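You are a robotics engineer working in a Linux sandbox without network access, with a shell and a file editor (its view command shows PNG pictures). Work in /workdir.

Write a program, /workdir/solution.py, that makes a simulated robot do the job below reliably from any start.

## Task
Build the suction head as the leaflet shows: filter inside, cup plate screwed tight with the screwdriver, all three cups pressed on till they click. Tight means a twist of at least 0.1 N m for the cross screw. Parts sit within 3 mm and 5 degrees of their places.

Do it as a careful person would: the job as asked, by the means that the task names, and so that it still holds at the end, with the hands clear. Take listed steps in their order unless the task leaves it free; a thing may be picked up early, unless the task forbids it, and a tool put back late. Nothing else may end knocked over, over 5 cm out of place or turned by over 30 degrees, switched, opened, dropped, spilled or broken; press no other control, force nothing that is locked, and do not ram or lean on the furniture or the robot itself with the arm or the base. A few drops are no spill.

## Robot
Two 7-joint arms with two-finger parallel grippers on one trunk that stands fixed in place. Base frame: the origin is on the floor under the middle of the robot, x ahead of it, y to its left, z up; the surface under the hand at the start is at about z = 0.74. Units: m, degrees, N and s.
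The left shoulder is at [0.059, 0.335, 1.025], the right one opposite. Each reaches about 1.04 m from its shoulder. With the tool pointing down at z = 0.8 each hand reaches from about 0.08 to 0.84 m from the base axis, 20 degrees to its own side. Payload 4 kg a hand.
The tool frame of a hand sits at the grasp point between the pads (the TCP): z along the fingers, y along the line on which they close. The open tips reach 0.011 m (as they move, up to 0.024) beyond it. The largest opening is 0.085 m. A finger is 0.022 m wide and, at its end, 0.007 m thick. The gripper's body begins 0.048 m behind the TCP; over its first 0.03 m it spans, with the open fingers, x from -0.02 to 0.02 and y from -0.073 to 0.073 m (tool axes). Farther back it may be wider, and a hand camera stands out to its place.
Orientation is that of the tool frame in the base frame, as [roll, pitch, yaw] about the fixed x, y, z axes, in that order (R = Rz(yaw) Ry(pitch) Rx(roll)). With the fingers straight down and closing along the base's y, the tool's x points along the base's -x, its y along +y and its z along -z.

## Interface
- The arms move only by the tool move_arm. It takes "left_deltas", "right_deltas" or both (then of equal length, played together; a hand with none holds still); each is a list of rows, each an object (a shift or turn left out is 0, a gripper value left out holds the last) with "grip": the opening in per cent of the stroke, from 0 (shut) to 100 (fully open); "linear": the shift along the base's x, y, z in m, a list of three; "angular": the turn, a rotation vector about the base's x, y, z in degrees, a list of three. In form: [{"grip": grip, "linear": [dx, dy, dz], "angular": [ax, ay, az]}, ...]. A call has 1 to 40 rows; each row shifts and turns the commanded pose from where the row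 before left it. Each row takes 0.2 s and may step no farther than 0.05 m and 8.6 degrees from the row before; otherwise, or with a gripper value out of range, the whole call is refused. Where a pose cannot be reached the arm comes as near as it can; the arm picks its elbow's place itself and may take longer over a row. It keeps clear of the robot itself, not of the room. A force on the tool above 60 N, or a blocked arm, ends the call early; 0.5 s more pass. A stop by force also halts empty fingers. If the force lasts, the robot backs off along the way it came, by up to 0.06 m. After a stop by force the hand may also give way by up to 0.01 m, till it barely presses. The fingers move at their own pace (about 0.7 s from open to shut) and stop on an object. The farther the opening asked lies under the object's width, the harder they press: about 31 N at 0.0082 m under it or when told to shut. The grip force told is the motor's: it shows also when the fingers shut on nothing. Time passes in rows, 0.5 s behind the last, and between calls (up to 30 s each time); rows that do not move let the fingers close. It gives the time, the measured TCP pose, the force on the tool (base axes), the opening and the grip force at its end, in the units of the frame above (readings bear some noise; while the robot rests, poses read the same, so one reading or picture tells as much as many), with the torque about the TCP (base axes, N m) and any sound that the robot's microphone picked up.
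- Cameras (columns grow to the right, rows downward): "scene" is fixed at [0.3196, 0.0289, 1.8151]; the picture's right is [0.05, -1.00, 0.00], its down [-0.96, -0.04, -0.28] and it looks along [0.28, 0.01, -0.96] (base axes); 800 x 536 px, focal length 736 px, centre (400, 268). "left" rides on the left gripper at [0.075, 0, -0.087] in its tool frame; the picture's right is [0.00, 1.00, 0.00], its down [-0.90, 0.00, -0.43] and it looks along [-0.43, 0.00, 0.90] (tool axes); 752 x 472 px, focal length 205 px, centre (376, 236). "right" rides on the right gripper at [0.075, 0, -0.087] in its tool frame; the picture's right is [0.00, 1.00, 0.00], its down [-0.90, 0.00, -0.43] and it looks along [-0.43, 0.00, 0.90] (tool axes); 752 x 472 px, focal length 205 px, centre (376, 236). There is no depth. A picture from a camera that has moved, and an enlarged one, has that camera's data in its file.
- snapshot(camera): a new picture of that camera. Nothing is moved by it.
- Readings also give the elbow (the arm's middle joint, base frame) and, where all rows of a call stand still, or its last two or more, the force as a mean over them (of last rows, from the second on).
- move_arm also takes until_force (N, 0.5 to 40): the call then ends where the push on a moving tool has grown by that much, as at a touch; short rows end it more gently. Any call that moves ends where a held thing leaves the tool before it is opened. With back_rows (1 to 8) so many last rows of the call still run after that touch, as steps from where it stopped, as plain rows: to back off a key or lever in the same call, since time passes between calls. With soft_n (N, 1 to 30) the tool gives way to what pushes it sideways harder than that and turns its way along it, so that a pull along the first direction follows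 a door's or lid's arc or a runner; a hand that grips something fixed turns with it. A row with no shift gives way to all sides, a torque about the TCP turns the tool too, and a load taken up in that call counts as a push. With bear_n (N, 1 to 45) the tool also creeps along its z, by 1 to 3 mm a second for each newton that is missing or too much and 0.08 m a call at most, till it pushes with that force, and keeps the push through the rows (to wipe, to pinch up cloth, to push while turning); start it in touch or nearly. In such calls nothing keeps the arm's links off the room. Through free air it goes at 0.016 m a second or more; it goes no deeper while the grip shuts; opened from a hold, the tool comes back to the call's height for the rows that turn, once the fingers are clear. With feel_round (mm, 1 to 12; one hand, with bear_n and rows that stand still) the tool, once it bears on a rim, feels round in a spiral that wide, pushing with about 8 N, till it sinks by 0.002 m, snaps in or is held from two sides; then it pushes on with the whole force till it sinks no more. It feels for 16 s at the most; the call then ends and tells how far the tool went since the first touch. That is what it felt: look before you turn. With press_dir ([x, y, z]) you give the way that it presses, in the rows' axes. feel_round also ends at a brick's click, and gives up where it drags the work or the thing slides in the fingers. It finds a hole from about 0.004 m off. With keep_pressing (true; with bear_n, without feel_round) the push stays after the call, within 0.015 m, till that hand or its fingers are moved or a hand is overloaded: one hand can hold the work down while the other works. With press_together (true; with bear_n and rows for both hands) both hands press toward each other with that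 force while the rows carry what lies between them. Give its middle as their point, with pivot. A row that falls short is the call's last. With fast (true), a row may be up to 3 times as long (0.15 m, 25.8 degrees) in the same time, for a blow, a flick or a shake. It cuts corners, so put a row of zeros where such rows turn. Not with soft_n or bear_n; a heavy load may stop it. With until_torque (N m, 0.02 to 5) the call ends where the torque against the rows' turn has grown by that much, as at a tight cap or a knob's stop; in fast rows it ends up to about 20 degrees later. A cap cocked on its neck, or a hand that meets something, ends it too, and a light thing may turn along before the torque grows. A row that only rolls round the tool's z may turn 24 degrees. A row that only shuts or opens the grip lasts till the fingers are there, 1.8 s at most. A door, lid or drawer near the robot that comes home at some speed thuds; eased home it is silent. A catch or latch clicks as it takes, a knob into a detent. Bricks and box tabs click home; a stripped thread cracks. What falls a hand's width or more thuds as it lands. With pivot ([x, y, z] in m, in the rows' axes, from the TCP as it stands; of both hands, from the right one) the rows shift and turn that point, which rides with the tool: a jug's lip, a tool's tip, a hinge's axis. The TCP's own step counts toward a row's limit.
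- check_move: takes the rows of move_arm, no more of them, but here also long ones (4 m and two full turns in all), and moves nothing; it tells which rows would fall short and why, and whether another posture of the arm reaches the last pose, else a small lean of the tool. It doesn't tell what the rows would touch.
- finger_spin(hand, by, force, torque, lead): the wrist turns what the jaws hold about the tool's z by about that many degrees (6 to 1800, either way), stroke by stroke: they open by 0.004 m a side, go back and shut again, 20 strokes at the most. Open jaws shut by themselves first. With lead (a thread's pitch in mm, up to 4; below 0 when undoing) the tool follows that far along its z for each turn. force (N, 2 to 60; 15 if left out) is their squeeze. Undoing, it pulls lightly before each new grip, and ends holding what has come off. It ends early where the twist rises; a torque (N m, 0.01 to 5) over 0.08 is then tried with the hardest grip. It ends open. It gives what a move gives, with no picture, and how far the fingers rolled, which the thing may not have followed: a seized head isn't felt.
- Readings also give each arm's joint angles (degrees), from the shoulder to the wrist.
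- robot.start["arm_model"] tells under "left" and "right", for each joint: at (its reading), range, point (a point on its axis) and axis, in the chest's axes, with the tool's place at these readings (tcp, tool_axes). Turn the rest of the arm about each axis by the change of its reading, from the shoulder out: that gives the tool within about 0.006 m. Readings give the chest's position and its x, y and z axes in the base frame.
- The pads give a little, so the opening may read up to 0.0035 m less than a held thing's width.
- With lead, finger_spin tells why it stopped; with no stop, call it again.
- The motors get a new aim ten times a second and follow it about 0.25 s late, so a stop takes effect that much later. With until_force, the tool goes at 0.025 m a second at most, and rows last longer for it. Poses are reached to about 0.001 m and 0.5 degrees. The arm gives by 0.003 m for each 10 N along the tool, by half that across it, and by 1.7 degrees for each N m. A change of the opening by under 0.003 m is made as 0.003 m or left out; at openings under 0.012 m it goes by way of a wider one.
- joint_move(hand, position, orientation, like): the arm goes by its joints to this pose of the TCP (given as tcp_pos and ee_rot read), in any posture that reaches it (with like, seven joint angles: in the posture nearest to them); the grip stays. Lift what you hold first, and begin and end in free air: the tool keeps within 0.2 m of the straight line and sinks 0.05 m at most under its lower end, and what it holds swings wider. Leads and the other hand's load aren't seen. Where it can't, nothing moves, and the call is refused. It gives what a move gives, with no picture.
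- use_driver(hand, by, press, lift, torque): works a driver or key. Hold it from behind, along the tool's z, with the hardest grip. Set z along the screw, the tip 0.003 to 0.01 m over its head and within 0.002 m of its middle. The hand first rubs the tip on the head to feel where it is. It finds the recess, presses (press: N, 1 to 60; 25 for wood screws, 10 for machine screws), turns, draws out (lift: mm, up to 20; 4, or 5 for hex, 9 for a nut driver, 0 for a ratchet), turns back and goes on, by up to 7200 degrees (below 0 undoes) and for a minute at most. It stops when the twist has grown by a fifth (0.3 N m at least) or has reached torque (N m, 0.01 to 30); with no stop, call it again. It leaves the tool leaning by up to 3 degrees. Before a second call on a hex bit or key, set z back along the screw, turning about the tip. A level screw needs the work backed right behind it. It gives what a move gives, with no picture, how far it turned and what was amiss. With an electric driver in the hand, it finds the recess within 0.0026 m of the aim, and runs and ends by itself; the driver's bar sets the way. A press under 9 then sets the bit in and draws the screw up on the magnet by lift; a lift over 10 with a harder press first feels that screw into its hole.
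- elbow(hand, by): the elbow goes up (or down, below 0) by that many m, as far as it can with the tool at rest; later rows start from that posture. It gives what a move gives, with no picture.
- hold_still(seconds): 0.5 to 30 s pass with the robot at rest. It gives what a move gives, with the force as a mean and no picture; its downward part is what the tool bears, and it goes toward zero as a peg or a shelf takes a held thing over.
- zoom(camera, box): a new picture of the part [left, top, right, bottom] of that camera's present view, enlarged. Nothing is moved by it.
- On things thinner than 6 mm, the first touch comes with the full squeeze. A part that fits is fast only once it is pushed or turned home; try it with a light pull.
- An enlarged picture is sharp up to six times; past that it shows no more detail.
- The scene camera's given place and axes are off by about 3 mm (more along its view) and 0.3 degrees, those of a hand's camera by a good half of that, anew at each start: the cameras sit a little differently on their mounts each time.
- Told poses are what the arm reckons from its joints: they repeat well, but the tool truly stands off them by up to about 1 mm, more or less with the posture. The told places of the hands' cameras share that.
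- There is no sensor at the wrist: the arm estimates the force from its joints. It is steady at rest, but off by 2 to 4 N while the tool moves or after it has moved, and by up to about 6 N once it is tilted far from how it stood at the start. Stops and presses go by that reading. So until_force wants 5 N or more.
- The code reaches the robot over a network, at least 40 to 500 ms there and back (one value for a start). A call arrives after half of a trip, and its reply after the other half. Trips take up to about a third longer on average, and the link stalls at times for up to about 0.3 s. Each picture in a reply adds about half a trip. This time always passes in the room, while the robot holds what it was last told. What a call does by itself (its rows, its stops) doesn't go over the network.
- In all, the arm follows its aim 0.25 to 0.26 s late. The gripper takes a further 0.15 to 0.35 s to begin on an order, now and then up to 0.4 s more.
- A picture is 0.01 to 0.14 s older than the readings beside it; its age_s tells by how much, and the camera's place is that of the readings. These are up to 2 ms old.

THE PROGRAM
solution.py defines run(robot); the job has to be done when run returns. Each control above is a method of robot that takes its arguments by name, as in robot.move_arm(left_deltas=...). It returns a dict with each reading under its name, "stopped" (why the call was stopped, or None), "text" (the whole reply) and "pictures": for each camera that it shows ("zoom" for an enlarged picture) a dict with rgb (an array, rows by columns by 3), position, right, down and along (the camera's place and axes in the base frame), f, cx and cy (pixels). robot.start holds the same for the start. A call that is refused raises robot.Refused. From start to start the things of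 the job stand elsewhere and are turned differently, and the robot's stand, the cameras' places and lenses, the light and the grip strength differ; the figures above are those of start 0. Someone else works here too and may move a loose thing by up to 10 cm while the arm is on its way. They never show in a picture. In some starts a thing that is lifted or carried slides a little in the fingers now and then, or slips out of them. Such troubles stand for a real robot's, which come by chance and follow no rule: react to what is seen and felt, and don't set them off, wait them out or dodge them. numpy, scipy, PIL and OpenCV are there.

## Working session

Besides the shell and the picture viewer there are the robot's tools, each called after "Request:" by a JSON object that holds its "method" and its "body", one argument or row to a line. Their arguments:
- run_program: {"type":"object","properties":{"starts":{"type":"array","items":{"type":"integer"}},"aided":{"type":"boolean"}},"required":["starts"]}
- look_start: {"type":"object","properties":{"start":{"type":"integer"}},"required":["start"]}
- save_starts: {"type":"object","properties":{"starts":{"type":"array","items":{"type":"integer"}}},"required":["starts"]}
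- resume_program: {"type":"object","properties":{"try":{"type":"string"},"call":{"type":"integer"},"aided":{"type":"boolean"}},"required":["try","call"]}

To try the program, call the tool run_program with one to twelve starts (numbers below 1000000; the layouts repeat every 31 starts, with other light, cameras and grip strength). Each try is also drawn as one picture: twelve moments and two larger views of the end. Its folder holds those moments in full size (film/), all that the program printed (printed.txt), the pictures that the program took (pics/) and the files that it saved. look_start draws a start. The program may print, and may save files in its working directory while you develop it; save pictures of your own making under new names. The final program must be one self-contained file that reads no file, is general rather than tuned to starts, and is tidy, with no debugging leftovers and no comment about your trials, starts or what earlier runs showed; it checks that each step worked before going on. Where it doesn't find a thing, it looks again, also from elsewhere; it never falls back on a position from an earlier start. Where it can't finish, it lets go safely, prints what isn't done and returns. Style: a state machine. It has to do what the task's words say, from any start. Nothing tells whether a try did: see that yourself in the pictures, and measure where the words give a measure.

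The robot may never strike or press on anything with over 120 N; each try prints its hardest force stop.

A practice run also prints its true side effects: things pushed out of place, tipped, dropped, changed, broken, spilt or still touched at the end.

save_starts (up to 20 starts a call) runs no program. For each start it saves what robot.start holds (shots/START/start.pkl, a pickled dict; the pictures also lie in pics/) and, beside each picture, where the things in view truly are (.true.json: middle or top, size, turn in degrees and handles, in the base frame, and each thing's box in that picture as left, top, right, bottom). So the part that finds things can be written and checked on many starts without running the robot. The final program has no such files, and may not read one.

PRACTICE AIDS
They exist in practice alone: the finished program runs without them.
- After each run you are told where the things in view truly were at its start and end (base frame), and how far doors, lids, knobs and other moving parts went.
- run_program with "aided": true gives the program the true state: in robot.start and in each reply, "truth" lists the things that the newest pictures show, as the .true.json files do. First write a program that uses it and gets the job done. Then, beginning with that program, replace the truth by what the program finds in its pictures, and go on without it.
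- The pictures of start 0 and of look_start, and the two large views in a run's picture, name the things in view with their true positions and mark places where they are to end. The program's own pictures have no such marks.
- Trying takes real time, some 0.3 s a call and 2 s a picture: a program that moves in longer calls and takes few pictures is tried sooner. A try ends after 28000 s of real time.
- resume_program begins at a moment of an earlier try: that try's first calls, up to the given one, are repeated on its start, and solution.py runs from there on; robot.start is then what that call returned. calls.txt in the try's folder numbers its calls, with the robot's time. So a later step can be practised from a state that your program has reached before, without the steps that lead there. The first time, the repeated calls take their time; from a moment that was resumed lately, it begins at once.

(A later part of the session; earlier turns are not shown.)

```bash
cd /workdir; cat src/20_vision* src/30_arm*
```

```text
# ----------------------------------------------------------------------- vision

SHADES = {"grey": (1 / 3, 1 / 3, 1 / 3), "dark": (-1 / 3, -1 / 3, -1 / 3), "blue": (-1.5, 0, 1.5),
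          "orange": (2, -1.5, -0.5), "red": (3, -3, 0), "green": (-2.5, 5, -2.5), "brass": (1, 1, -2)}


def smooth(image, sigma):
    return cv2.GaussianBlur(image.astype(np.float32), (0, 0), sigma)


class View:
    """A picture with its camera. Its colours are scaled so that the table is near 1."""

    def __init__(self, picture, white, error=0.0, hidden=()):
        self.rgb = picture["rgb"].astype(np.float32) / np.float32(white)
        self.position = np.asarray(picture["position"], float) + error
        self.axes = np.array([picture[k] for k in ("right", "down", "along")], float)
        self.f, self.centre = picture["f"], np.array([picture["cx"], picture["cy"]]) - 0.5
        self.size = np.array(self.rgb.shape[1::-1])
        self.hidden = list(hidden)
        self.shades = {}

    def shade(self, name):
        """The picture with its colours mixed so that one kind of surface stands out."""
        if name not in self.shades:
            self.shades[name] = self.roughness() if name == "rough" else self.rgb @ np.float32(SHADES[name])
        return self.shades[name]

    def tint(self, name):
        """Like shade, but the same in light and shadow."""
        return smooth(self.shade(name), 0.8) / (smooth(self.rgb.max(axis=2), 0.8) + 0.06)

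    def roughness(self):
        """Fine detail on colourless surfaces: a screw has it, the table and shadows have not."""
        grey = self.shade("grey")
        detail = smooth(np.abs(smooth(grey, 0.8) - smooth(grey, 2.2)), 1.4) / (smooth(grey, 15) + 0.05)
        detail = np.maximum(detail - 1.2 * np.median(detail), 0)
        coloured = (np.abs(self.tint("blue")) > 0.5) | (self.tint("green") > 0.6)
        return detail / (detail + 0.008) * (smooth(coloured, 3.5) < 0.06)

    def project(self, points):
        d = (np.asarray(points) - self.position) @ self.axes.T
        return self.centre + self.f * d[..., :2] / np.maximum(d[..., 2:], 0.005)

    def at_height(self, pixel, z):
        ray = np.append((np.asarray(pixel) - self.centre) / self.f, 1) @ self.axes
        return self.position + ray * (z - self.position[2]) / ray[2]

    def scale(self, point):
        """Pixels per metre at a point."""
        return self.f / max(0.005, (point - self.position) @ self.axes[2])

    def shows(self, points, margin=3):
        uv = self.project(points)
        return np.all((uv > margin) & (uv < self.size - 1 - margin), axis=-1)

    def sample(self, name, points):
        uv = self.project(points)
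        return map_coordinates(self.shade(name), [uv[..., 1], uv[..., 0]], order=1, mode="nearest")

    def cover(self, solids):
        """The pixels that these solids cover."""
        mask = np.zeros(self.size[::-1], np.uint8)
        for solid in solids:
            corners = np.clip(self.project(solid), -2e4, 2e4).round().astype(np.int32)
            cv2.fillConvexPoly(mask, cv2.convexHull(corners), 1)
        return mask > 0

    def spots(self, mask, z, least, most):
        """The middles of the mask's blobs whose inner radius lies within bounds, at height z."""
        depth = cv2.distanceTransform(mask.astype(np.uint8), cv2.DIST_L2, 5)
        peaks = np.argwhere((depth > 0) & (depth == cv2.dilate(depth, np.ones((5, 5)))))
        found, taken = [], []
        for v, u in sorted(peaks, key=lambda p: -depth[p[0], p[1]])[:1500]:
            point = self.at_height((u, v), z)
            radius = depth[v, u] / self.scale(point)
            if radius >= least and all(apart(point, p) > 1.6 * r for p, r in taken):
                taken.append((point, radius))
                if radius <= most:
                    found.append(point)
        return found

    def hull(self, solid):
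        """A convex solid's corners on its outline, their pixels, and its edges' outward normals."""
        uv = self.project(solid)
        order = cv2.convexHull(uv.astype(np.float32), returnPoints=False)[:, 0]
        edges = np.roll(uv[order], -1, axis=0) - uv[order]
        keep = np.linalg.norm(edges, axis=1) > 1e-6
        return solid[order][keep], uv[order][keep], unit(edges[keep]) @ [[0, -1], [1, 0]]

    def outline(self, solids, hidden=(), count=160):
        """Points on the visible outline of a union of convex solids, and its normals in the picture."""
        hulls = [self.hull(s) for s in [*solids, *hidden, *self.hidden]]
        points, normals = [], []
        spans = [np.linalg.norm(np.roll(uv, -1, axis=0) - uv, axis=1) for _, uv, _ in hulls[:len(solids)]]
        spacing = sum(s.sum() for s in spans) / (3 * count)
        for i, span in enumerate(spans):
            corners, _, outward = hulls[i]
            ends = np.cumsum(span)
            way = np.arange(spacing / 2, ends[-1], spacing)
            k = np.searchsorted(ends, way)
            back = ((ends[k] - way) / span[k])[:, None]
            p = back * corners[k] + (1 - back) * np.roll(corners, -1, axis=0)[k]
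            uv, free = self.project(p) + 0.1 * outward[k], self.shows(p)
            for j, (_, pixels, sides) in enumerate(hulls):
                if j != i and len(pixels) > 2:
                    free &= (uv @ sides.T - np.sum(pixels * sides, axis=1)).max(axis=1) > 0
            points.append(p[free])
            normals.append(outward[k][free])
        points, normals = np.vstack(points), np.vstack(normals)
        every = max(1, len(points) // count)
        return points[::every], normals[::every]


class Camera:
    """One of the robot's cameras. Its place and error are told in the frame of what carries it."""

    def __init__(self, robot, name, carrier=np.eye(4)):
        self.robot, self.name = robot, name
        picture = robot.snapshot(camera=name)["pictures"][name]
        directions = np.transpose([picture[k] for k in ("right", "down", "along")])
        self.place = inverse(carrier) @ pose(picture["position"], directions)
        self.f, self.centre = picture["f"], np.array([picture["cx"], picture["cy"]])
        self.size = np.array(picture["rgb"].shape[1::-1])
        self.white, self.error = np.ones(3), np.zeros(3)

    def look(self, point=None, radius=None, carrier=np.eye(4), hidden=()):
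        """A new picture: the whole view, or enlarged so that it shows this radius round the point."""
        error = carrier[:3, :3] @ self.error
        if point is None:
            picture = self.robot.snapshot(camera=self.name)["pictures"][self.name]
        else:
            seen = apply(inverse(carrier @ self.place), point - error)
            scale = self.f / max(seen[2], 0.02)
            half = self.size * np.clip(radius * scale / self.size[1], 1 / 12, 1 / 2.02)
            middle = np.clip(self.centre + scale * seen[:2], half, self.size - half)
            corners = np.r_[middle - half, middle + half].tolist()
            picture = self.robot.zoom(camera=self.name, box=corners)["pictures"]["zoom"]
        return View(picture, self.white, error, hidden)

    def balance(self, view):
        """Takes the commonest colour of a picture, the table's, as white."""
        self.white = self.white * np.median(view.rgb.reshape(-1, 3), axis=0)


class Edges:
    """Tells how well an outline, moved in many ways, lies on the edges of one picture."""

    def __init__(self, view, name, points, normals, doubt):
        self.view, self.points, self.normals, self.signed = view, points, normals, name != "grey"
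        scale = view.scale(points.mean(axis=0))
        blur = max(1.1, 0.4 * doubt * scale, 0.0007 * scale if name == "rough" else 0)
        uv = view.project(points)
        border = 3 * (doubt * scale + blur) + 4
        self.corner = np.maximum(uv.min(axis=0) - border, 0).astype(int)
        right, bottom = (uv.max(axis=0) + border).astype(int)
        part = smooth(view.shade(name)[self.corner[1]:bottom, self.corner[0]:right], blur)
        self.slopes = np.dstack(np.gradient(part)[::-1]).astype(np.float32) * np.float32(2.5 * np.hypot(blur, 1.3))

    def strength(self, points):
        uv = (self.view.project(points) - self.corner).astype(np.float32)
        slope = cv2.remap(self.slopes, uv[..., 0], uv[..., 1], cv2.INTER_CUBIC)
        across = -np.sum(slope * self.normals, axis=-1)
        along = slope[..., 0] * self.normals[:, 1] - slope[..., 1] * self.normals[:, 0]
        edge = np.maximum((across if self.signed else np.abs(across)) - 0.7 * np.abs(along), 0)
        return edge / (edge + 0.25)


def fit(views, looks, T, shift, twist=(0, 0, 0), frame=np.eye(3), hidden=(), rounds=4, tries=160):
    """Moves a model from pose T till its outlines lie on the edges of the pictures.

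    looks is a list of (shade name, solids). shift and twist tell how far the pose may be off
    along and about the axes of frame. Returns the pose and its quality, from 0 to 1.
    """
    random = np.random.default_rng(0)
    leeway = np.r_[shift, np.radians(twist)]
    size = max(np.linalg.norm(s, axis=1).max() for _, solids in looks for s in solids)
    mean, spread, quality = np.zeros(6), np.diag((leeway > 0) * 1.0), 0.0

    def placed(x):
        change = np.atleast_2d(x) * leeway
        return Rotation.from_rotvec(change[:, 3:] @ frame.T).as_matrix() @ T[:3, :3], origin(T) + change[:, :3] @ frame.T

    doubt = max(max(shift), 0.5 * size * leeway[3:].max())
    for _ in range(rounds):
        now = pose(*[a[0] for a in placed(mean)][::-1])
        edges = []
        for view, (name, solids) in itertools.product(views, looks):
            points, normals = view.outline(moved(now, solids), hidden)
            if len(points) >= 12:
                edges.append((Edges(view, name, points, normals, doubt), apply(inverse(now), points)))
        if not edges:
            return T, 0.0
        for _ in range(4):
            x = mean + random.standard_normal((tries, 6)) @ spread
            x[0] = mean
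            R, p = placed(x)
            marks = np.mean([e.strength(local @ R.transpose(0, 2, 1) + p[:, None]).mean(axis=1) for e, local in edges], 0)
            best = x[np.argsort(-marks * (1 - 0.006 * np.sum(x ** 2, axis=1)))[:tries // 8]]
            values, vectors = np.linalg.eigh(np.cov(best.T) + np.outer(best.mean(0) - mean, best.mean(0) - mean) / 2)
            mean, spread, quality = best.mean(axis=0), (vectors * np.sqrt(np.maximum(values, 0))).T, marks.max()
        doubt /= 3
        spread = 1.3 * spread + np.diag(leeway > 0) * 0.3 * doubt / max(max(shift), 1e-4)
    return pose(*[a[0] for a in placed(mean)][::-1]), float(quality)


# ------------------------------------------------------------------------- arms

STROKE = 0.085
UPPER_ARM, FOREARM, WRIST = 0.4208, 0.3143, 0.3095
PAD_HALF_WIDTH, PAD_CORNER = 0.0109, 0.0047


def fingertip(opening):
    """How far the fingertips reach beyond the TCP."""
    return 0.024 - 0.057 * (1 - np.sqrt(1 - (opening / 0.114 - 0.088) ** 2))


def pad(opening):
    """The outline of a finger's pad, halfway between the fingers in the tool frame."""
    tip, arc = fingertip(opening), np.radians(np.linspace(0, 90, 7))
    half = np.column_stack([PAD_HALF_WIDTH - PAD_CORNER * (1 - np.cos(arc)), 0 * arc, tip - PAD_CORNER * (1 - np.sin(arc))])
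    half = np.vstack([[PAD_HALF_WIDTH, 0, tip - 0.0372], half])
    return np.vstack([half, half[::-1] * [-1, 1, 1]])


def hand_boxes(opening):
    """The hand as boxes (low corner, high corner) in the tool frame: six of the fingers, then the rest."""
    tip, w = fingertip(opening), opening / 2
    fingers = [((-0.011, w, tip - 0.006), (0.011, w + 0.0075, tip)),
               ((-0.0115, w, tip - 0.034), (0.0115, w + 0.014, tip - 0.006)),
               ((-0.02, w, tip - 0.058), (0.02, w + 0.032, tip - 0.034))]
    fingers += [((a[0], -b[1], a[2]), (b[0], -a[1], b[2])) for a, b in fingers]
    knuckles = max(0.063, w + 0.031)
    return np.array(fingers + [((-0.02, -knuckles, -0.095), (0.02, knuckles, min(tip - 0.052, -0.03))),
                               ((-0.04, -0.042, -0.15), (0.04, 0.042, -0.078)),
                               ((0.04, -0.02, -0.125), (0.1, 0.02, -0.078)),
                               ((-0.07, -0.05, -0.2), (0.085, 0.05, -0.135)),
                               ((-0.05, -0.05, -0.36), (0.05, 0.05, -0.2))])


@functools.lru_cache
def hand_points(opening):
    """Points all over the hand's surface, in the tool frame."""
    points = []
    for low, high in hand_boxes(opening):
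        spacing = 0.003 + 0.07 * (0.024 - high[2])
        lines = [np.linspace(a, b, int((b - a) / spacing) + 2) for a, b in zip(low, high)]
        grid = np.stack(np.meshgrid(*lines), axis=-1).reshape(-1, 3)
        points.append(grid[np.any(np.isclose(grid, low) | np.isclose(grid, high), axis=1)])
    points, outline = np.vstack(points), pad(opening)[:8]
    at_tips = points[:, 2] > outline[1, 2]
    width = np.interp(points[at_tips, 2], outline[:, 2], outline[:, 0])
    points[at_tips, 0] = np.clip(points[at_tips, 0], -width, width)
    return points


def eased(steps):
    """The shares of a way of so many steps, row by row, with a gentle start and end."""
    n = int(np.ceil(steps)) + 2
    pace = np.minimum(2.5, np.minimum(np.arange(1, n + 1), np.arange(n, 0, -1)))
    return np.cumsum(pace) / pace.sum()


class Arm:
    """One arm: its readings, its camera, and its load in the tool frame."""

    def __init__(self, robot, name, readings):
        self.robot, self.name, self.readings = robot, name, readings
        self.side = 1 if name == "left" else -1
        self.shoulder = np.array([0.059, 0.335 * self.side, 1.025])
        self.parking = pose([0.28, 0.55 * self.side, 0.95], tool_axes(90 * self.side))
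        self.camera = Camera(robot, name, self.pose)
        self.load, self.at_rest, self.clicks = None, True, 0

    def read(self, key):
        return self.readings[f"{self.name}_{key}"]

    @property
    def pose(self):
        return pose(self.read("tcp_pos"), Rotation.from_euler("xyz", self.read("ee_rot"), degrees=True).as_matrix())

    @property
    def opening(self):
        return self.read("opening")

    @property
    def held(self):
        """The load in the base frame."""
        return Thing(self.load.kind, self.pose @ self.load.pose)

    def points(self):
        """Points all over the hand and its load, in the tool frame."""
        return np.vstack([hand_points(round(self.opening, 3)), *(self.load.solids if self.load else [])])

    # Reach

    def posture(self, T):
        """For a tool pose: the arm's stretch, the wrist's bend and roll, and the yaw that centres the last joint."""
        way = origin(T) - WRIST * T[:3, 2] - self.shoulder
        stretch = np.linalg.norm(way)
        dip = np.arccos(np.clip((stretch ** 2 + FOREARM ** 2 - UPPER_ARM ** 2) / (2 * stretch * FOREARM), -1, 1))
        forearm = turn([-way[1], way[0], 0], np.degrees(dip)) @ way
        roll = wrap(bearing(swing(T[:3, 2], -Z) @ forearm) - bearing(way))
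        return stretch, angle(forearm, T[:3, 2]), roll, bearing(way) + roll + 163 * self.side

    def strain(self, T):
        """How awkward a tool pose is for this arm: 0 if easy, infinite if out of reach."""
        stretch, bend, roll, middle = self.posture(T)
        last_joint = abs(wrap(yaw_and_lean(T[:3, :3])[0] - middle))
        if not (0.3 < stretch < 0.724 and 22 < bend < 114 and abs(roll) < 125 and last_joint < 155):
            return np.inf
        return sum(max(0, excess) for excess in ((stretch - 0.69) / 0.015, (45 - bend) / 10, (bend - 100) / 7,
                                                 (abs(roll) - 90) / 15, (last_joint - 115) / 15))

    def within_reach(self, T):
        """The pose, drawn level toward the shoulder as far as the arm's length asks."""
        way = origin(backed(T, WRIST)) - self.shoulder
        excess = np.hypot(*way[:2]) - np.sqrt(0.722 ** 2 - way[2] ** 2)
        return shifted(T, -max(0, excess) * unit(way * [1, 1, 0]))

    def path(self, goals, step=0.04, turn_step=7.0):
        """Poses in short steps from the hand's pose through the goals; long turns go the way that the last joint allows."""
        poses, T = [], self.pose
        for goal in goals:
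            (yaw, lean), (new_yaw, new_lean) = yaw_and_lean(T[:3, :3]), yaw_and_lean(goal[:3, :3])
            spin, way = wrap(new_yaw - yaw), origin(goal) - origin(T)
            if abs(spin) > 5 or np.linalg.norm(way) > 0.1:
                middle, new_middle = self.posture(T)[3], self.posture(goal)[3]
                spin = new_middle + wrap(new_yaw - new_middle) - middle - wrap(yaw - middle)
            steps = max(np.linalg.norm(way) / step, (abs(spin) + np.linalg.norm(new_lean - lean)) / turn_step)
            if steps > 1e-3:
                poses += [pose(origin(T) + k * way, tool_axes(yaw + k * spin, lean + k * (new_lean - lean)))
                          for k in eased(steps)]
            T = goal
        return poses or [T]

    def rows(self, poses):
        return [{"linear": (origin(b) - origin(a)).tolist(), "angular": rotation_vector(b[:3, :3] @ a[:3, :3].T).tolist()}
                for a, b in zip([self.pose] + poses, poses)]

    def can_follow(self, goals):
        """Asks the robot whether the whole way through the goals is in reach."""
        poses = self.path(goals)
        poses = poses[::-1][::len(poses) // 40 + 1][::-1]
        try:
            reply = self.robot.check_move(**{self.name + "_deltas": self.rows(poses)})
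        except self.robot.Refused:
            return False
        return "every row is in reach" in reply["text"]

    # Moves

    def call(self, tool, **arguments):
        try:
            reply = getattr(self.robot, tool)(**arguments)
        except self.robot.Refused as refusal:
            raise Setback(f"the robot refused {tool}: {refusal}")
        self.readings.update(reply)
        self.at_rest = tool == "hold_still"
        self.clicks += "snap" in reply["text"].partition("heard")[2]
        if self.load and (self.opening < 0.002 or "left the tool" in (reply["stopped"] or "")):
            name, self.load = self.load.kind.name, None
            raise Setback(f"the {name} slipped out of the {self.name} hand")
        return reply

    def play(self, rows, **options):
        return self.call("move_arm", **{self.name + "_deltas": rows}, **options)

    def move(self, *goals, step=0.04, turn_step=7.0, **options):
        """Moves through the goals; returns why it was stopped, or None."""
        poses = self.path(goals, step, turn_step)
        for first in range(0, len(poses), 40):
            part = poses[first:first + 40]
            stop = self.play(self.rows(part), **options)["stopped"]
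            if stop or not near(self.pose, part[-1], 0.01, 4):
                return stop or "it fell short"
        return None

    def go(self, *goals, **options):
        stop = self.move(*goals, **options)
        if stop:
            raise Setback(f"the {self.name} hand was stopped: {stop}")

    def rest(self):
        if not self.at_rest:
            self.call("hold_still", seconds=0.6)

    def go_exactly(self, goal):
        """Goes to a nearby pose, and again while the hand comes to rest beside it."""
        for _ in range(3):
            self.rest()
            if near(self.pose, goal, 0.0003, 0.3):
                break
            self.go(goal, step=0.01, turn_step=4)

    def lift(self, height, step=0.015):
        """Goes up; after a press, a first move only takes up the slack."""
        goal = self.within_reach(raised(self.pose, height))
        if self.move(goal, step=step):
            self.go(goal, step=step)

    def lower(self, depth, force=6.0, step=0.002):
        """Goes down gently; returns whether the hand or its load touched something on the way."""
        return bool(self.move(raised(self.pose, -depth), step=step, until_force=force))

    def press(self, lowest):
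        """Pushes down ever harder, till something clicks or the hand sinks to the lowest height; then eases off."""
        clicks, aim = self.clicks, origin(self.pose)[2]
        while self.clicks == clicks and self.read("wrist_force")[2] < 32 and aim + 0.03 > origin(self.pose)[2] > lowest:
            self.play([{"linear": [0, 0, -0.002]}] * 2 + [{}])
            aim -= 0.004
        self.play([{"linear": [0, 0, (origin(self.pose)[2] - aim) / 4]}] * 4)

    def twist(self, point, axis, degrees, pace):
        """Presses along an axis and turns clockwise about it; returns whether the twist rose and stopped it."""
        step = pose(point, turn(axis, -pace)) @ pose(-point)
        for done in np.arange(0, degrees, 30 * pace):
            count = min(30, round((degrees - done) / pace))
            poses = [np.linalg.matrix_power(step, k + 1) @ self.pose for k in range(count)]
            stop = self.play(self.rows(poses), bear_n=10, press_dir=(-axis).tolist(), until_torque=0.4)["stopped"]
            if stop and "torque" not in stop:
                raise Setback(f"the {self.name} hand was stopped: {stop}")
            if stop:
                return True
        return False

    def grip(self, opening):
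        self.play([{"grip": float(np.clip(100 * opening / STROKE, 0, 100))}])

    def let_go(self, opening):
        self.load = None
        self.grip(opening)
        self.rest()

    # Looks

    def look(self, point=None, radius=None):
        self.rest()
        fingers = [box(*corners.T) for corners in hand_boxes(self.opening)[:6]]
        return self.camera.look(point, radius, self.pose, moved(self.pose, fingers))

    def unwind(self):
        """Takes the arm by its joints into its working posture, over the table's near side."""
        self.call("joint_move", hand=self.name, position=[0.36, 0.24 * self.side, 0.95],
                  orientation=[180, 0, wrap(180 + 30 * self.side)], like=[-10, 18, -30, 120, 15, 45, 115])

    def calibrate(self):
        """Learns the table's colour and, from the open fingers' outline, where the camera truly sits."""
        self.grip(STROKE)
        self.lift(-0.09, step=0.03)
        self.camera.balance(self.look(apply(self.pose, [0.05, 0, 0.1]), 0.05))
        pads = [np.vstack([pad(STROKE) + side * y * Y for y in (0.0425, 0.049)]) for side in (1, -1)]
        results = []
        for _ in range(2):
            self.go(shifted(self.pose, 0.09 * self.side * Y))
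            self.rest()
            view = self.camera.look(origin(self.pose), 0.05, self.pose)
            seen, quality = fit([view], [("dark", pads)], self.pose, (0.002, 0.002, 0.003), frame=self.pose[:3, :3], rounds=5)
            results.append((quality, origin(inverse(self.pose) @ seen)))
        quality, offset = max(results, key=lambda result: result[0])
        if quality < 0.25:
            raise Setback(f"the {self.name} camera does not show the fingers")
        self.camera.error = self.camera.error - offset
```

```bash
cd /workdir; cat src/40_bench* src/50_planner*
```

```text
# -------------------------------------------------------------------- the bench

class Relief:
    """A map of how high things stand on the table, to keep hands and loads clear of them."""
    CORNER, CELL, SHAPE = np.array([0.15, -0.7]), 0.001, (1000, 1500)
    MARGINS = (0.001, 0.003, 0.006, 0.012)

    def __init__(self, solids):
        self.maps = {0: np.full(self.SHAPE, TABLE, np.float32)}
        for solid in sorted(solids, key=lambda s: s[:, 2].max()):
            corners = ((solid[:, :2] - self.CORNER) / self.CELL)[:, ::-1].round().astype(np.int32)
            cv2.fillConvexPoly(self.maps[0], cv2.convexHull(corners), float(max(TABLE, solid[:, 2].max())))

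    def height(self, points, margin=0):
        """The greatest height within the margin round each point."""
        if margin not in self.maps:
            width = 2 * int(round(margin / self.CELL)) + 1
            self.maps[margin] = cv2.dilate(self.maps[0], cv2.getStructuringElement(cv2.MORPH_ELLIPSE, (width, width)))
        cells = np.clip(((points[..., :2] - self.CORNER) / self.CELL).round(), 0, np.array(self.SHAPE) - 1).astype(int)
        return self.maps[margin][cells[..., 0], cells[..., 1]]

    def room(self, points):
        """The widest of the margins that the points keep from all that stands on the table."""
        room = 0.0
        for margin in self.MARGINS:
            if np.any(points[..., 2] < self.height(points, margin) - 1e-4):
                break
            room = margin
        return room


def best_place(view, tint, marks, gaps, z, xs, ys, yaws):
    """The level pose at which the marks show this tint and the gaps do not, and how well."""
    image, best = np.clip(view.tint(tint), 0, 0.8), (pose(), -1.0)
    grid = np.stack([*np.meshgrid(xs, ys), np.full((len(ys), len(xs)), z)], axis=-1)

    def mean_at(points):
        pixels = [view.project(grid + p).astype(np.float32) for p in points]
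        return np.mean([cv2.remap(image, uv[..., 0], uv[..., 1], cv2.INTER_LINEAR) for uv in pixels], axis=0)

    for yaw in yaws:
        match = mean_at(marks @ turn(Z, yaw).T) - mean_at(gaps @ turn(Z, yaw).T)
        if match.max() > best[1]:
            best = pose(grid[np.unravel_index(match.argmax(), match.shape)], turn(Z, yaw)), float(match.max())
    return best


def find_housing(view):
    T, match = best_place(view, "red", ring(0.0222, 0, n=16), np.vstack([ring(r, 0, n=8) for r in (0.015, 0.029)]),
                          TABLE + HOUSING_TOP, np.arange(0.35, 0.8, 0.0015), np.arange(-0.35, 0.45, 0.0015), [0])
    return T if match > 0.2 else None


def find_leaflet(view):
    T, match = best_place(view, "blue", LEAFLET_PRINT, LEAFLET_PRINT + 0.025 * Y, TABLE,
                          np.arange(0.7, 1.1, 0.004), np.arange(-0.4, 0.55, 0.004), np.arange(-24, 25, 3))
    return T if match > 0.35 else None


class Bench:
    """What is known of the work place: the fixtures, the head so far, and the loose things."""
    LEAST_QUALITY = {AIR_FILTER: 0.45, CUP_PLATE: 0.45, SCREW: 0.3, SUCTION_CUP: 0.45, DRIVER: 0.4}

    def __init__(self, housing, leaflet):
        self.housing, self.leaflet = housing, leaflet
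        self.mounted, self.loose, self.misses = [], [], []

    def all(self, kind):
        return [thing for thing in self.loose if thing.kind is kind]

    def built_in(self, kind):
        return [thing for thing in self.mounted if thing.kind is kind]

    def unseen(self, kind):
        return kind.count - len(self.built_in(kind)) - len(self.all(kind))

    def trust(self, thing):
        """How well a thing was seen, less for each close look that found nothing there."""
        return thing.quality - 0.2 * sum(apart(thing.middle, miss) < 0.01 for miss in self.misses)

    def forget(self, thing):
        self.loose = [other for other in self.loose if other is not thing]

    def note(self, thing):
        """Takes a thing into the list, in place of one at its spot or else of the one seen longest ago."""
        for other in self.all(thing.kind):
            if apart(other.middle, thing.middle) < 0.6 * thing.kind.radius:
                self.forget(other)
        self.loose.append(thing)
        if self.unseen(thing.kind) < 0:
            self.forget(self.all(thing.kind)[0])

    def seats(self, kind):
        """The poses in which the parts of a kind belong; the screws as they stand before they are driven."""
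        places = {AIR_FILTER: [-FILTER_DEPTH * Z], CUP_PLATE: [0 * Z], SCREW: SCREW_HOLES, SUCTION_CUP: NIPPLES + CUP_SEAT * Z}
        return [self.housing @ pose(place) for place in places[kind]]

    def free_seats(self, kind):
        return [seat for seat in self.seats(kind)
                if all(apart(origin(seat), thing.middle) > 0.02 for thing in self.built_in(kind))]

    def fixed_solids(self):
        return moved(self.housing, BASE_PLATE + HOUSING + RACK + PEGS) + moved(self.leaflet, LEAFLET) \
            + [s for thing in self.mounted for s in thing.solids]

    def relief(self, without=None, more=()):
        return Relief(self.fixed_solids() + [s for t in self.loose if t is not without for s in t.solids] + list(more))

    def tops(self, kind):
        """The solids on which a thing may rest: the low ones, and those of the head."""
        if not self.built_in(CUP_PLATE):
            head = HOUSING[:1]
        else:
            head = TRIANGLE + BOSS + [ring(0.002, LOOSE_CUP, c) for c in NIPPLES if kind is SUCTION_CUP]
        return moved(self.housing, BASE_PLATE + RACK), moved(self.housing, head)

    def floors(self, kind, point):
        """The levels on which a thing may rest at this place."""
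        def inside(solid):
            return cv2.pointPolygonTest(cv2.convexHull(solid[:, :2].astype(np.float32)), point[:2].tolist(), True)

        low, high = self.tops(kind)
        leeway = 0.002 if kind is SCREW else 0.006
        levels = {round(solid[:, 2].max(), 4) for solid in low + high if inside(solid) > -leeway}
        return levels if any(inside(solid) > leeway for solid in low) else levels | {TABLE}

    def footings(self, kind, view, point):
        """Where a thing may rest that seems to be at this point over the table."""
        height, pixel = point[2] - TABLE, view.project(point)
        levels = {round(solid[:, 2].max(), 4) for tops in self.tops(kind) for solid in tops} | {TABLE}
        feet = {level: view.at_height(pixel, level + height) - height * Z for level in sorted(levels)}
        return [foot for level, foot in feet.items() if level in self.floors(kind, foot)]

    def recognise(self, kind, view, guesses, doubt):
        """The resting thing that fits the picture best, or None. A guess is a footing and a hint of the direction."""
        poses = []
        for foot, hint in guesses:
            if kind in (AIR_FILTER, SUCTION_CUP):
                poses.append(kind.standing(foot))
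            if kind is SUCTION_CUP:
                poses.append(pose(foot + kind.length * Z, turn(X, 180)))
            if kind is CUP_PLATE:
                poses += [kind.standing(foot, hint + a) for a in (0, 120, 240)]
            else:
                poses += [kind.lying(foot, a) for a in ([hint] if kind is DRIVER else range(0, 360, 45))]
        twist = 3 if kind in (CUP_PLATE, DRIVER) else 15
        rough = sorted((self.refit(Thing(kind, T), view, doubt, twist, 3, 64) for T in poses), key=lambda t: -t.quality)
        best = max((self.refit(thing, view, doubt / 2, twist / 3) for thing in rough[:3]), key=lambda t: t.quality)
        return best if best.quality > self.LEAST_QUALITY[kind] else None

    @staticmethod
    def refit(thing, view, doubt, twist, rounds=4, tries=160):
        """Fits a thing that rests on a level surface anew."""
        kind = thing.kind
        if kind is not CUP_PLATE and abs(thing.axis[2]) > 0.8:
            return Thing(kind, *fit([view], kind.looks, thing.pose, (doubt, doubt, 0), rounds=rounds, tries=tries))
        to_middle = pose(kind.length / 2 * Z)
        looks = [(name, moved(inverse(to_middle), solids)) for name, solids in kind.looks]
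        frame = axes(Z, X if thing.upright else thing.axis)
        T, quality = fit([view], looks, thing.pose @ to_middle, (doubt, doubt, 0),
                         (0, twist / 2 if kind is SUCTION_CUP else 0, twist), frame, rounds=rounds, tries=tries)
        return Thing(kind, T @ inverse(to_middle), quality)

    def coloured_spots(self, view, in_the_way):
        """What may be a filter, plate, cup or screwdriver in a picture: its kind and guesses of its place."""
        cups = [s for cup in self.built_in(SUCTION_CUP) for s in cup.solids]
        free = ~grown(view.cover(in_the_way + cups + moved(self.leaflet, LEAFLET)), 3)

        def spots(mask, height, least, most):
            return [p for p in view.spots(mask & free, TABLE + height, least, most) if on_table(p)][:6]

        rack = grown(view.cover(moved(self.housing, RACK + PEGS)), 5)
        warm = view.tint("orange") > np.where(rack, 0.72, 0.3)
        brass = spots((view.tint("brass") > 0.35) & ~rack, 0.015, 0.004, 0.013)
        green = spots(view.tint("green") > 0.4, 0.017, 0.005, 0.02)
        found = [(SUCTION_CUP, [(p, None)]) for p in spots(view.tint("blue") > 0.5, 0.028, 0.009, 0.03)]
        found += [(AIR_FILTER, [(p, None)]) for p in spots(warm, 0.025, 0.011, 0.026)]
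        found.append((CUP_PLATE, [((a + b) / 2 + 0.029 * np.cross(Z, unit(b - a)), bearing(b - a) - 90)
                                  for a, b in itertools.permutations(brass, 2) if abs(apart(a, b) - 0.1) < 0.01]))
        found.append((DRIVER, [(a - 0.012 * unit(b - a), bearing(b - a))
                               for a, b in itertools.permutations(green, 2) if abs(apart(a, b) - 0.079) < 0.012]))
        found = [(kind, [(foot, hint) for point, hint in guesses for foot in self.footings(kind, view, point)])
                 for kind, guesses in found if len(self.built_in(kind)) < kind.count]
        return [(kind, guesses) for kind, guesses in found if guesses]

    def small_marks(self, view, in_the_way):
        """What may be a screw in an enlarged picture: its strength and place."""
        known = moved(self.housing, BASE_PLATE + HOUSING + RACK + PEGS) + moved(self.leaflet, LEAFLET) + in_the_way
        known += [s for thing in self.mounted + self.loose if thing.kind is not SCREW for s in thing.solids]
        scale = view.scale(view.at_height((view.size - 1) / 2, TABLE))
        bare = ~grown(view.cover(known), int(0.004 * scale))
        grey = view.shade("grey")
        detail = np.minimum(np.abs(smooth(grey, 0.0005 * scale) / smooth(grey, 0.002 * scale).clip(0.1) - 1), 0.12)
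        marks, found = smooth(detail * bare, 0.004 * scale), []
        plain = (smooth(detail, 2) < 0.02) & (grey > 0.5)
        peaks = (marks == cv2.dilate(marks, np.ones((int(0.012 * scale) + 1,) * 2))) & (marks > 0.018)
        for v, u in np.argwhere(peaks):
            point = view.at_height((u, v), TABLE + 0.004)
            around = point + ring(0.019, -0.004, n=24)
            if on_table(point) and view.shows(around).all():
                us, vs = view.project(around).round().astype(int).T
                if plain[vs, us].sum() >= max(8, 0.8 * bare[vs, us].sum()):
                    found.append((float(marks[v, u]), point))
        return found


def grown(mask, pixels):
    return cv2.dilate(mask.astype(np.uint8), cv2.getStructuringElement(cv2.MORPH_ELLIPSE, (2 * pixels + 1,) * 2)) > 0


def on_table(point):
    return 0.24 < point[0] < 1.0 and -0.6 < point[1] < 0.7

# --------------------------------------------------------------------- planning

HOVER = 0.05
ROOM_COST = {0.012: 0, 0.006: 1, 0.003: 3, 0.001: 7, 0.0: np.inf}


@dataclass
class Grasp:
    """A way to take a thing: the tool's pose and the opening with which the fingers come."""
    pose: np.ndarray
    opening: float
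    cost: float
    arm: Arm = None


def hovers(arm, grasp):
    """Whether the hand stands over a grasp, ready to go down."""
    return near(arm.pose, arm.within_reach(raised(grasp.pose, HOVER)), 0.015, 20)


def plain_grasps(thing):
    """Grasps across the axis of a standing or lying thing."""
    kind, standing = thing.kind, abs(thing.axis[2]) > 0.8
    yaws = range(0, 360, 15) if standing else bearing(thing.axis) + np.array([0, 180])
    pitches = range(-30, 31, 10) if standing or kind is DRIVER else range(-50, 51, 10)
    floor = thing.floor
    for yaw, pitch in itertools.product(yaws, pitches):
        T = pose(thing.along(kind.grip_at), tool_axes(yaw) @ turn(Y, pitch))
        T = backed(T, fingertip(kind.width) - kind.grip_depth)
        T = raised(T, max(0, floor + 0.003 - apply(T, pad(kind.width))[:, 2].min()))
        for play, cost in ((0.016, 0), (0.008, 2)):
            yield Grasp(T, kind.width + play, cost + abs(pitch) / (6 if standing or kind is DRIVER else 25))


def pinch(point, floor, yaw, pitch, inset):
    """The tool pose with the fingertips just over the floor and the point this far inside the pads.

    The inset is counted from the pads' edge on the tool's -x side, or from the other edge if below 0.
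    """
    R = tool_axes(yaw) @ turn(Y, pitch)
    outline = pad(SCREW.width) @ R.T
    low = outline[:, 2].min()
    a, b, level = outline[:-1], outline[1:], low + 0.0045
    cut = (a[:, 2] < level) != (b[:, 2] < level)
    edges = a[cut] + (b - a)[cut] * ((level - a[cut, 2]) / (b - a)[cut, 2])[:, None]
    spot = edges[1 if inset > 0 else 0] + inset * unit(edges[0] - edges[1])
    return pose([*(point - spot)[:2], floor + 0.001 - low], R)


def head_grasps(screw):
    """Grasps on a lying screw's head that leave its shank free."""
    head, floor = screw.along(SCREW.grip_at), screw.middle[2] - SCREW.lying_height
    for pitch, (play, cost) in itertools.product(range(0, 51, 10), ((0.007, 0), (0.004, 2))):
        yield Grasp(pinch(head, floor, bearing(-screw.axis), -pitch, 0.0035), SCREW.width + play, cost + pitch / 10)


def any_screw_grasps(screw):
    """Grasps that are only good for moving a screw: across it, aslant, or end to end."""
    floor, head = screw.middle[2] - SCREW.lying_height, screw.along(SCREW.grip_at)
    ways = [(0, head, 0.011, 0.008, 0), (0, head, 0.011, 0.0035, 1), (0, head, 0.011, -0.0035, 1),
            (25, screw.along(0.012), 0.015, 0.009, 3), (-25, screw.along(0.012), 0.015, 0.009, 3),
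            (90, screw.middle, 0.019, 0.008, 2), (90, screw.middle, 0.019, 0.0045, 3), (90, screw.middle, 0.019, -0.0045, 3)]
    for (slant, point, span, inset, cost), back, pitch in itertools.product(ways, (0, 180), range(-50, 51, 10)):
        T = pinch(point, floor, bearing(screw.axis) + slant + back, pitch, inset)
        for play, more in ((0.007, 0), (0.004, 2)):
            yield Grasp(T, span + play, cost + more + abs(pitch) / 20)


def awkwardness(arm, T, opening, relief):
    """How tight a tool pose is for reach and room; infinite if it cannot be taken."""
    strain = arm.strain(T)
    if np.isinf(strain):
        return strain
    local = hand_points(round(opening, 3))
    sag = 0.06 * (fingertip(opening) - local[:, 2:])
    return strain + ROOM_COST[relief.room(apply(T, local) - sag * Z)]


def best_goal(arm, hold, opening, goals, relief, limit=np.inf):
    """Of the goals (a pose of the load and its cost), the best one: its whole cost, and the load's pose."""
    best, release = (limit, None), inverse(hold)
    for goal, cost in goals:
        if cost < best[0]:
            cost += awkwardness(arm, goal @ release, opening, relief)
            best = (cost, goal) if cost < best[0] else best
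    return best


def best_grasp(arms, thing, grasps, goals, relief, tried, limit=np.inf):
    """The grasp that takes the thing to one of the goals with the least cost under the limit, or None."""
    rated = []
    for grasp, arm in itertools.product(grasps, arms):
        cost = grasp.cost + awkwardness(arm, grasp.pose, grasp.opening, relief)
        if cost < limit:
            cost += 3 * sum(near(grasp.pose, T, 0.012, 20) for T in tried) + difference(arm.pose, grasp.pose)[1] / 180
            cost -= 3 * hovers(arm, grasp)
            rated.append(Grasp(grasp.pose, grasp.opening, cost, arm))
    best = None
    for grasp in sorted(rated, key=lambda g: g.cost)[:80]:
        if grasp.cost < limit:
            hold = inverse(grasp.pose) @ thing.pose
            cost, goal = best_goal(grasp.arm, hold, grasp.opening, goals, relief, limit - grasp.cost)
            if goal is not None:
                limit = grasp.cost + cost
                best = Grasp(grasp.pose, grasp.opening, limit, grasp.arm)
    return best


def spun(seats):
    """Goals for a round part: the seats, turned any way."""
    return [(seat @ pose(rotation=turn(Z, a)), 0) for seat in seats for a in range(0, 360, 15)]


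def spare_places(kind, relief, side):
    """Goals just over bare table that both hands reach; a screw is best left pointing at the arm on this side."""
    grid = [np.array([x, y, TABLE]) for x in np.arange(0.34, 0.53, 0.03) for y in np.arange(-0.2, 0.33, 0.04)]
    around = np.vstack([ring(r + kind.radius, 0) for r in (-kind.radius, 0, 0.02, 0.04, 0.06)])
    free = [p for p in grid if relief.height(p + around, 0.012).max() < TABLE + 0.001]
    goals = []
    for point in sorted(free, key=lambda p: apart(p, (0.44, 0.06)))[:2]:
        for a in range(0, 360, 15):
            if kind in (AIR_FILTER, SUCTION_CUP, CUP_PLATE):
                goals.append((kind.standing(point + 0.003 * Z, a), 0))
            if kind is not CUP_PLATE:
                cost = abs(wrap(a + 35 * side)) / 40 if kind is SCREW else 12
                goals.append((kind.lying(point + 0.003 * Z, a), cost))
    return sorted(goals, key=lambda goal: goal[1])
```

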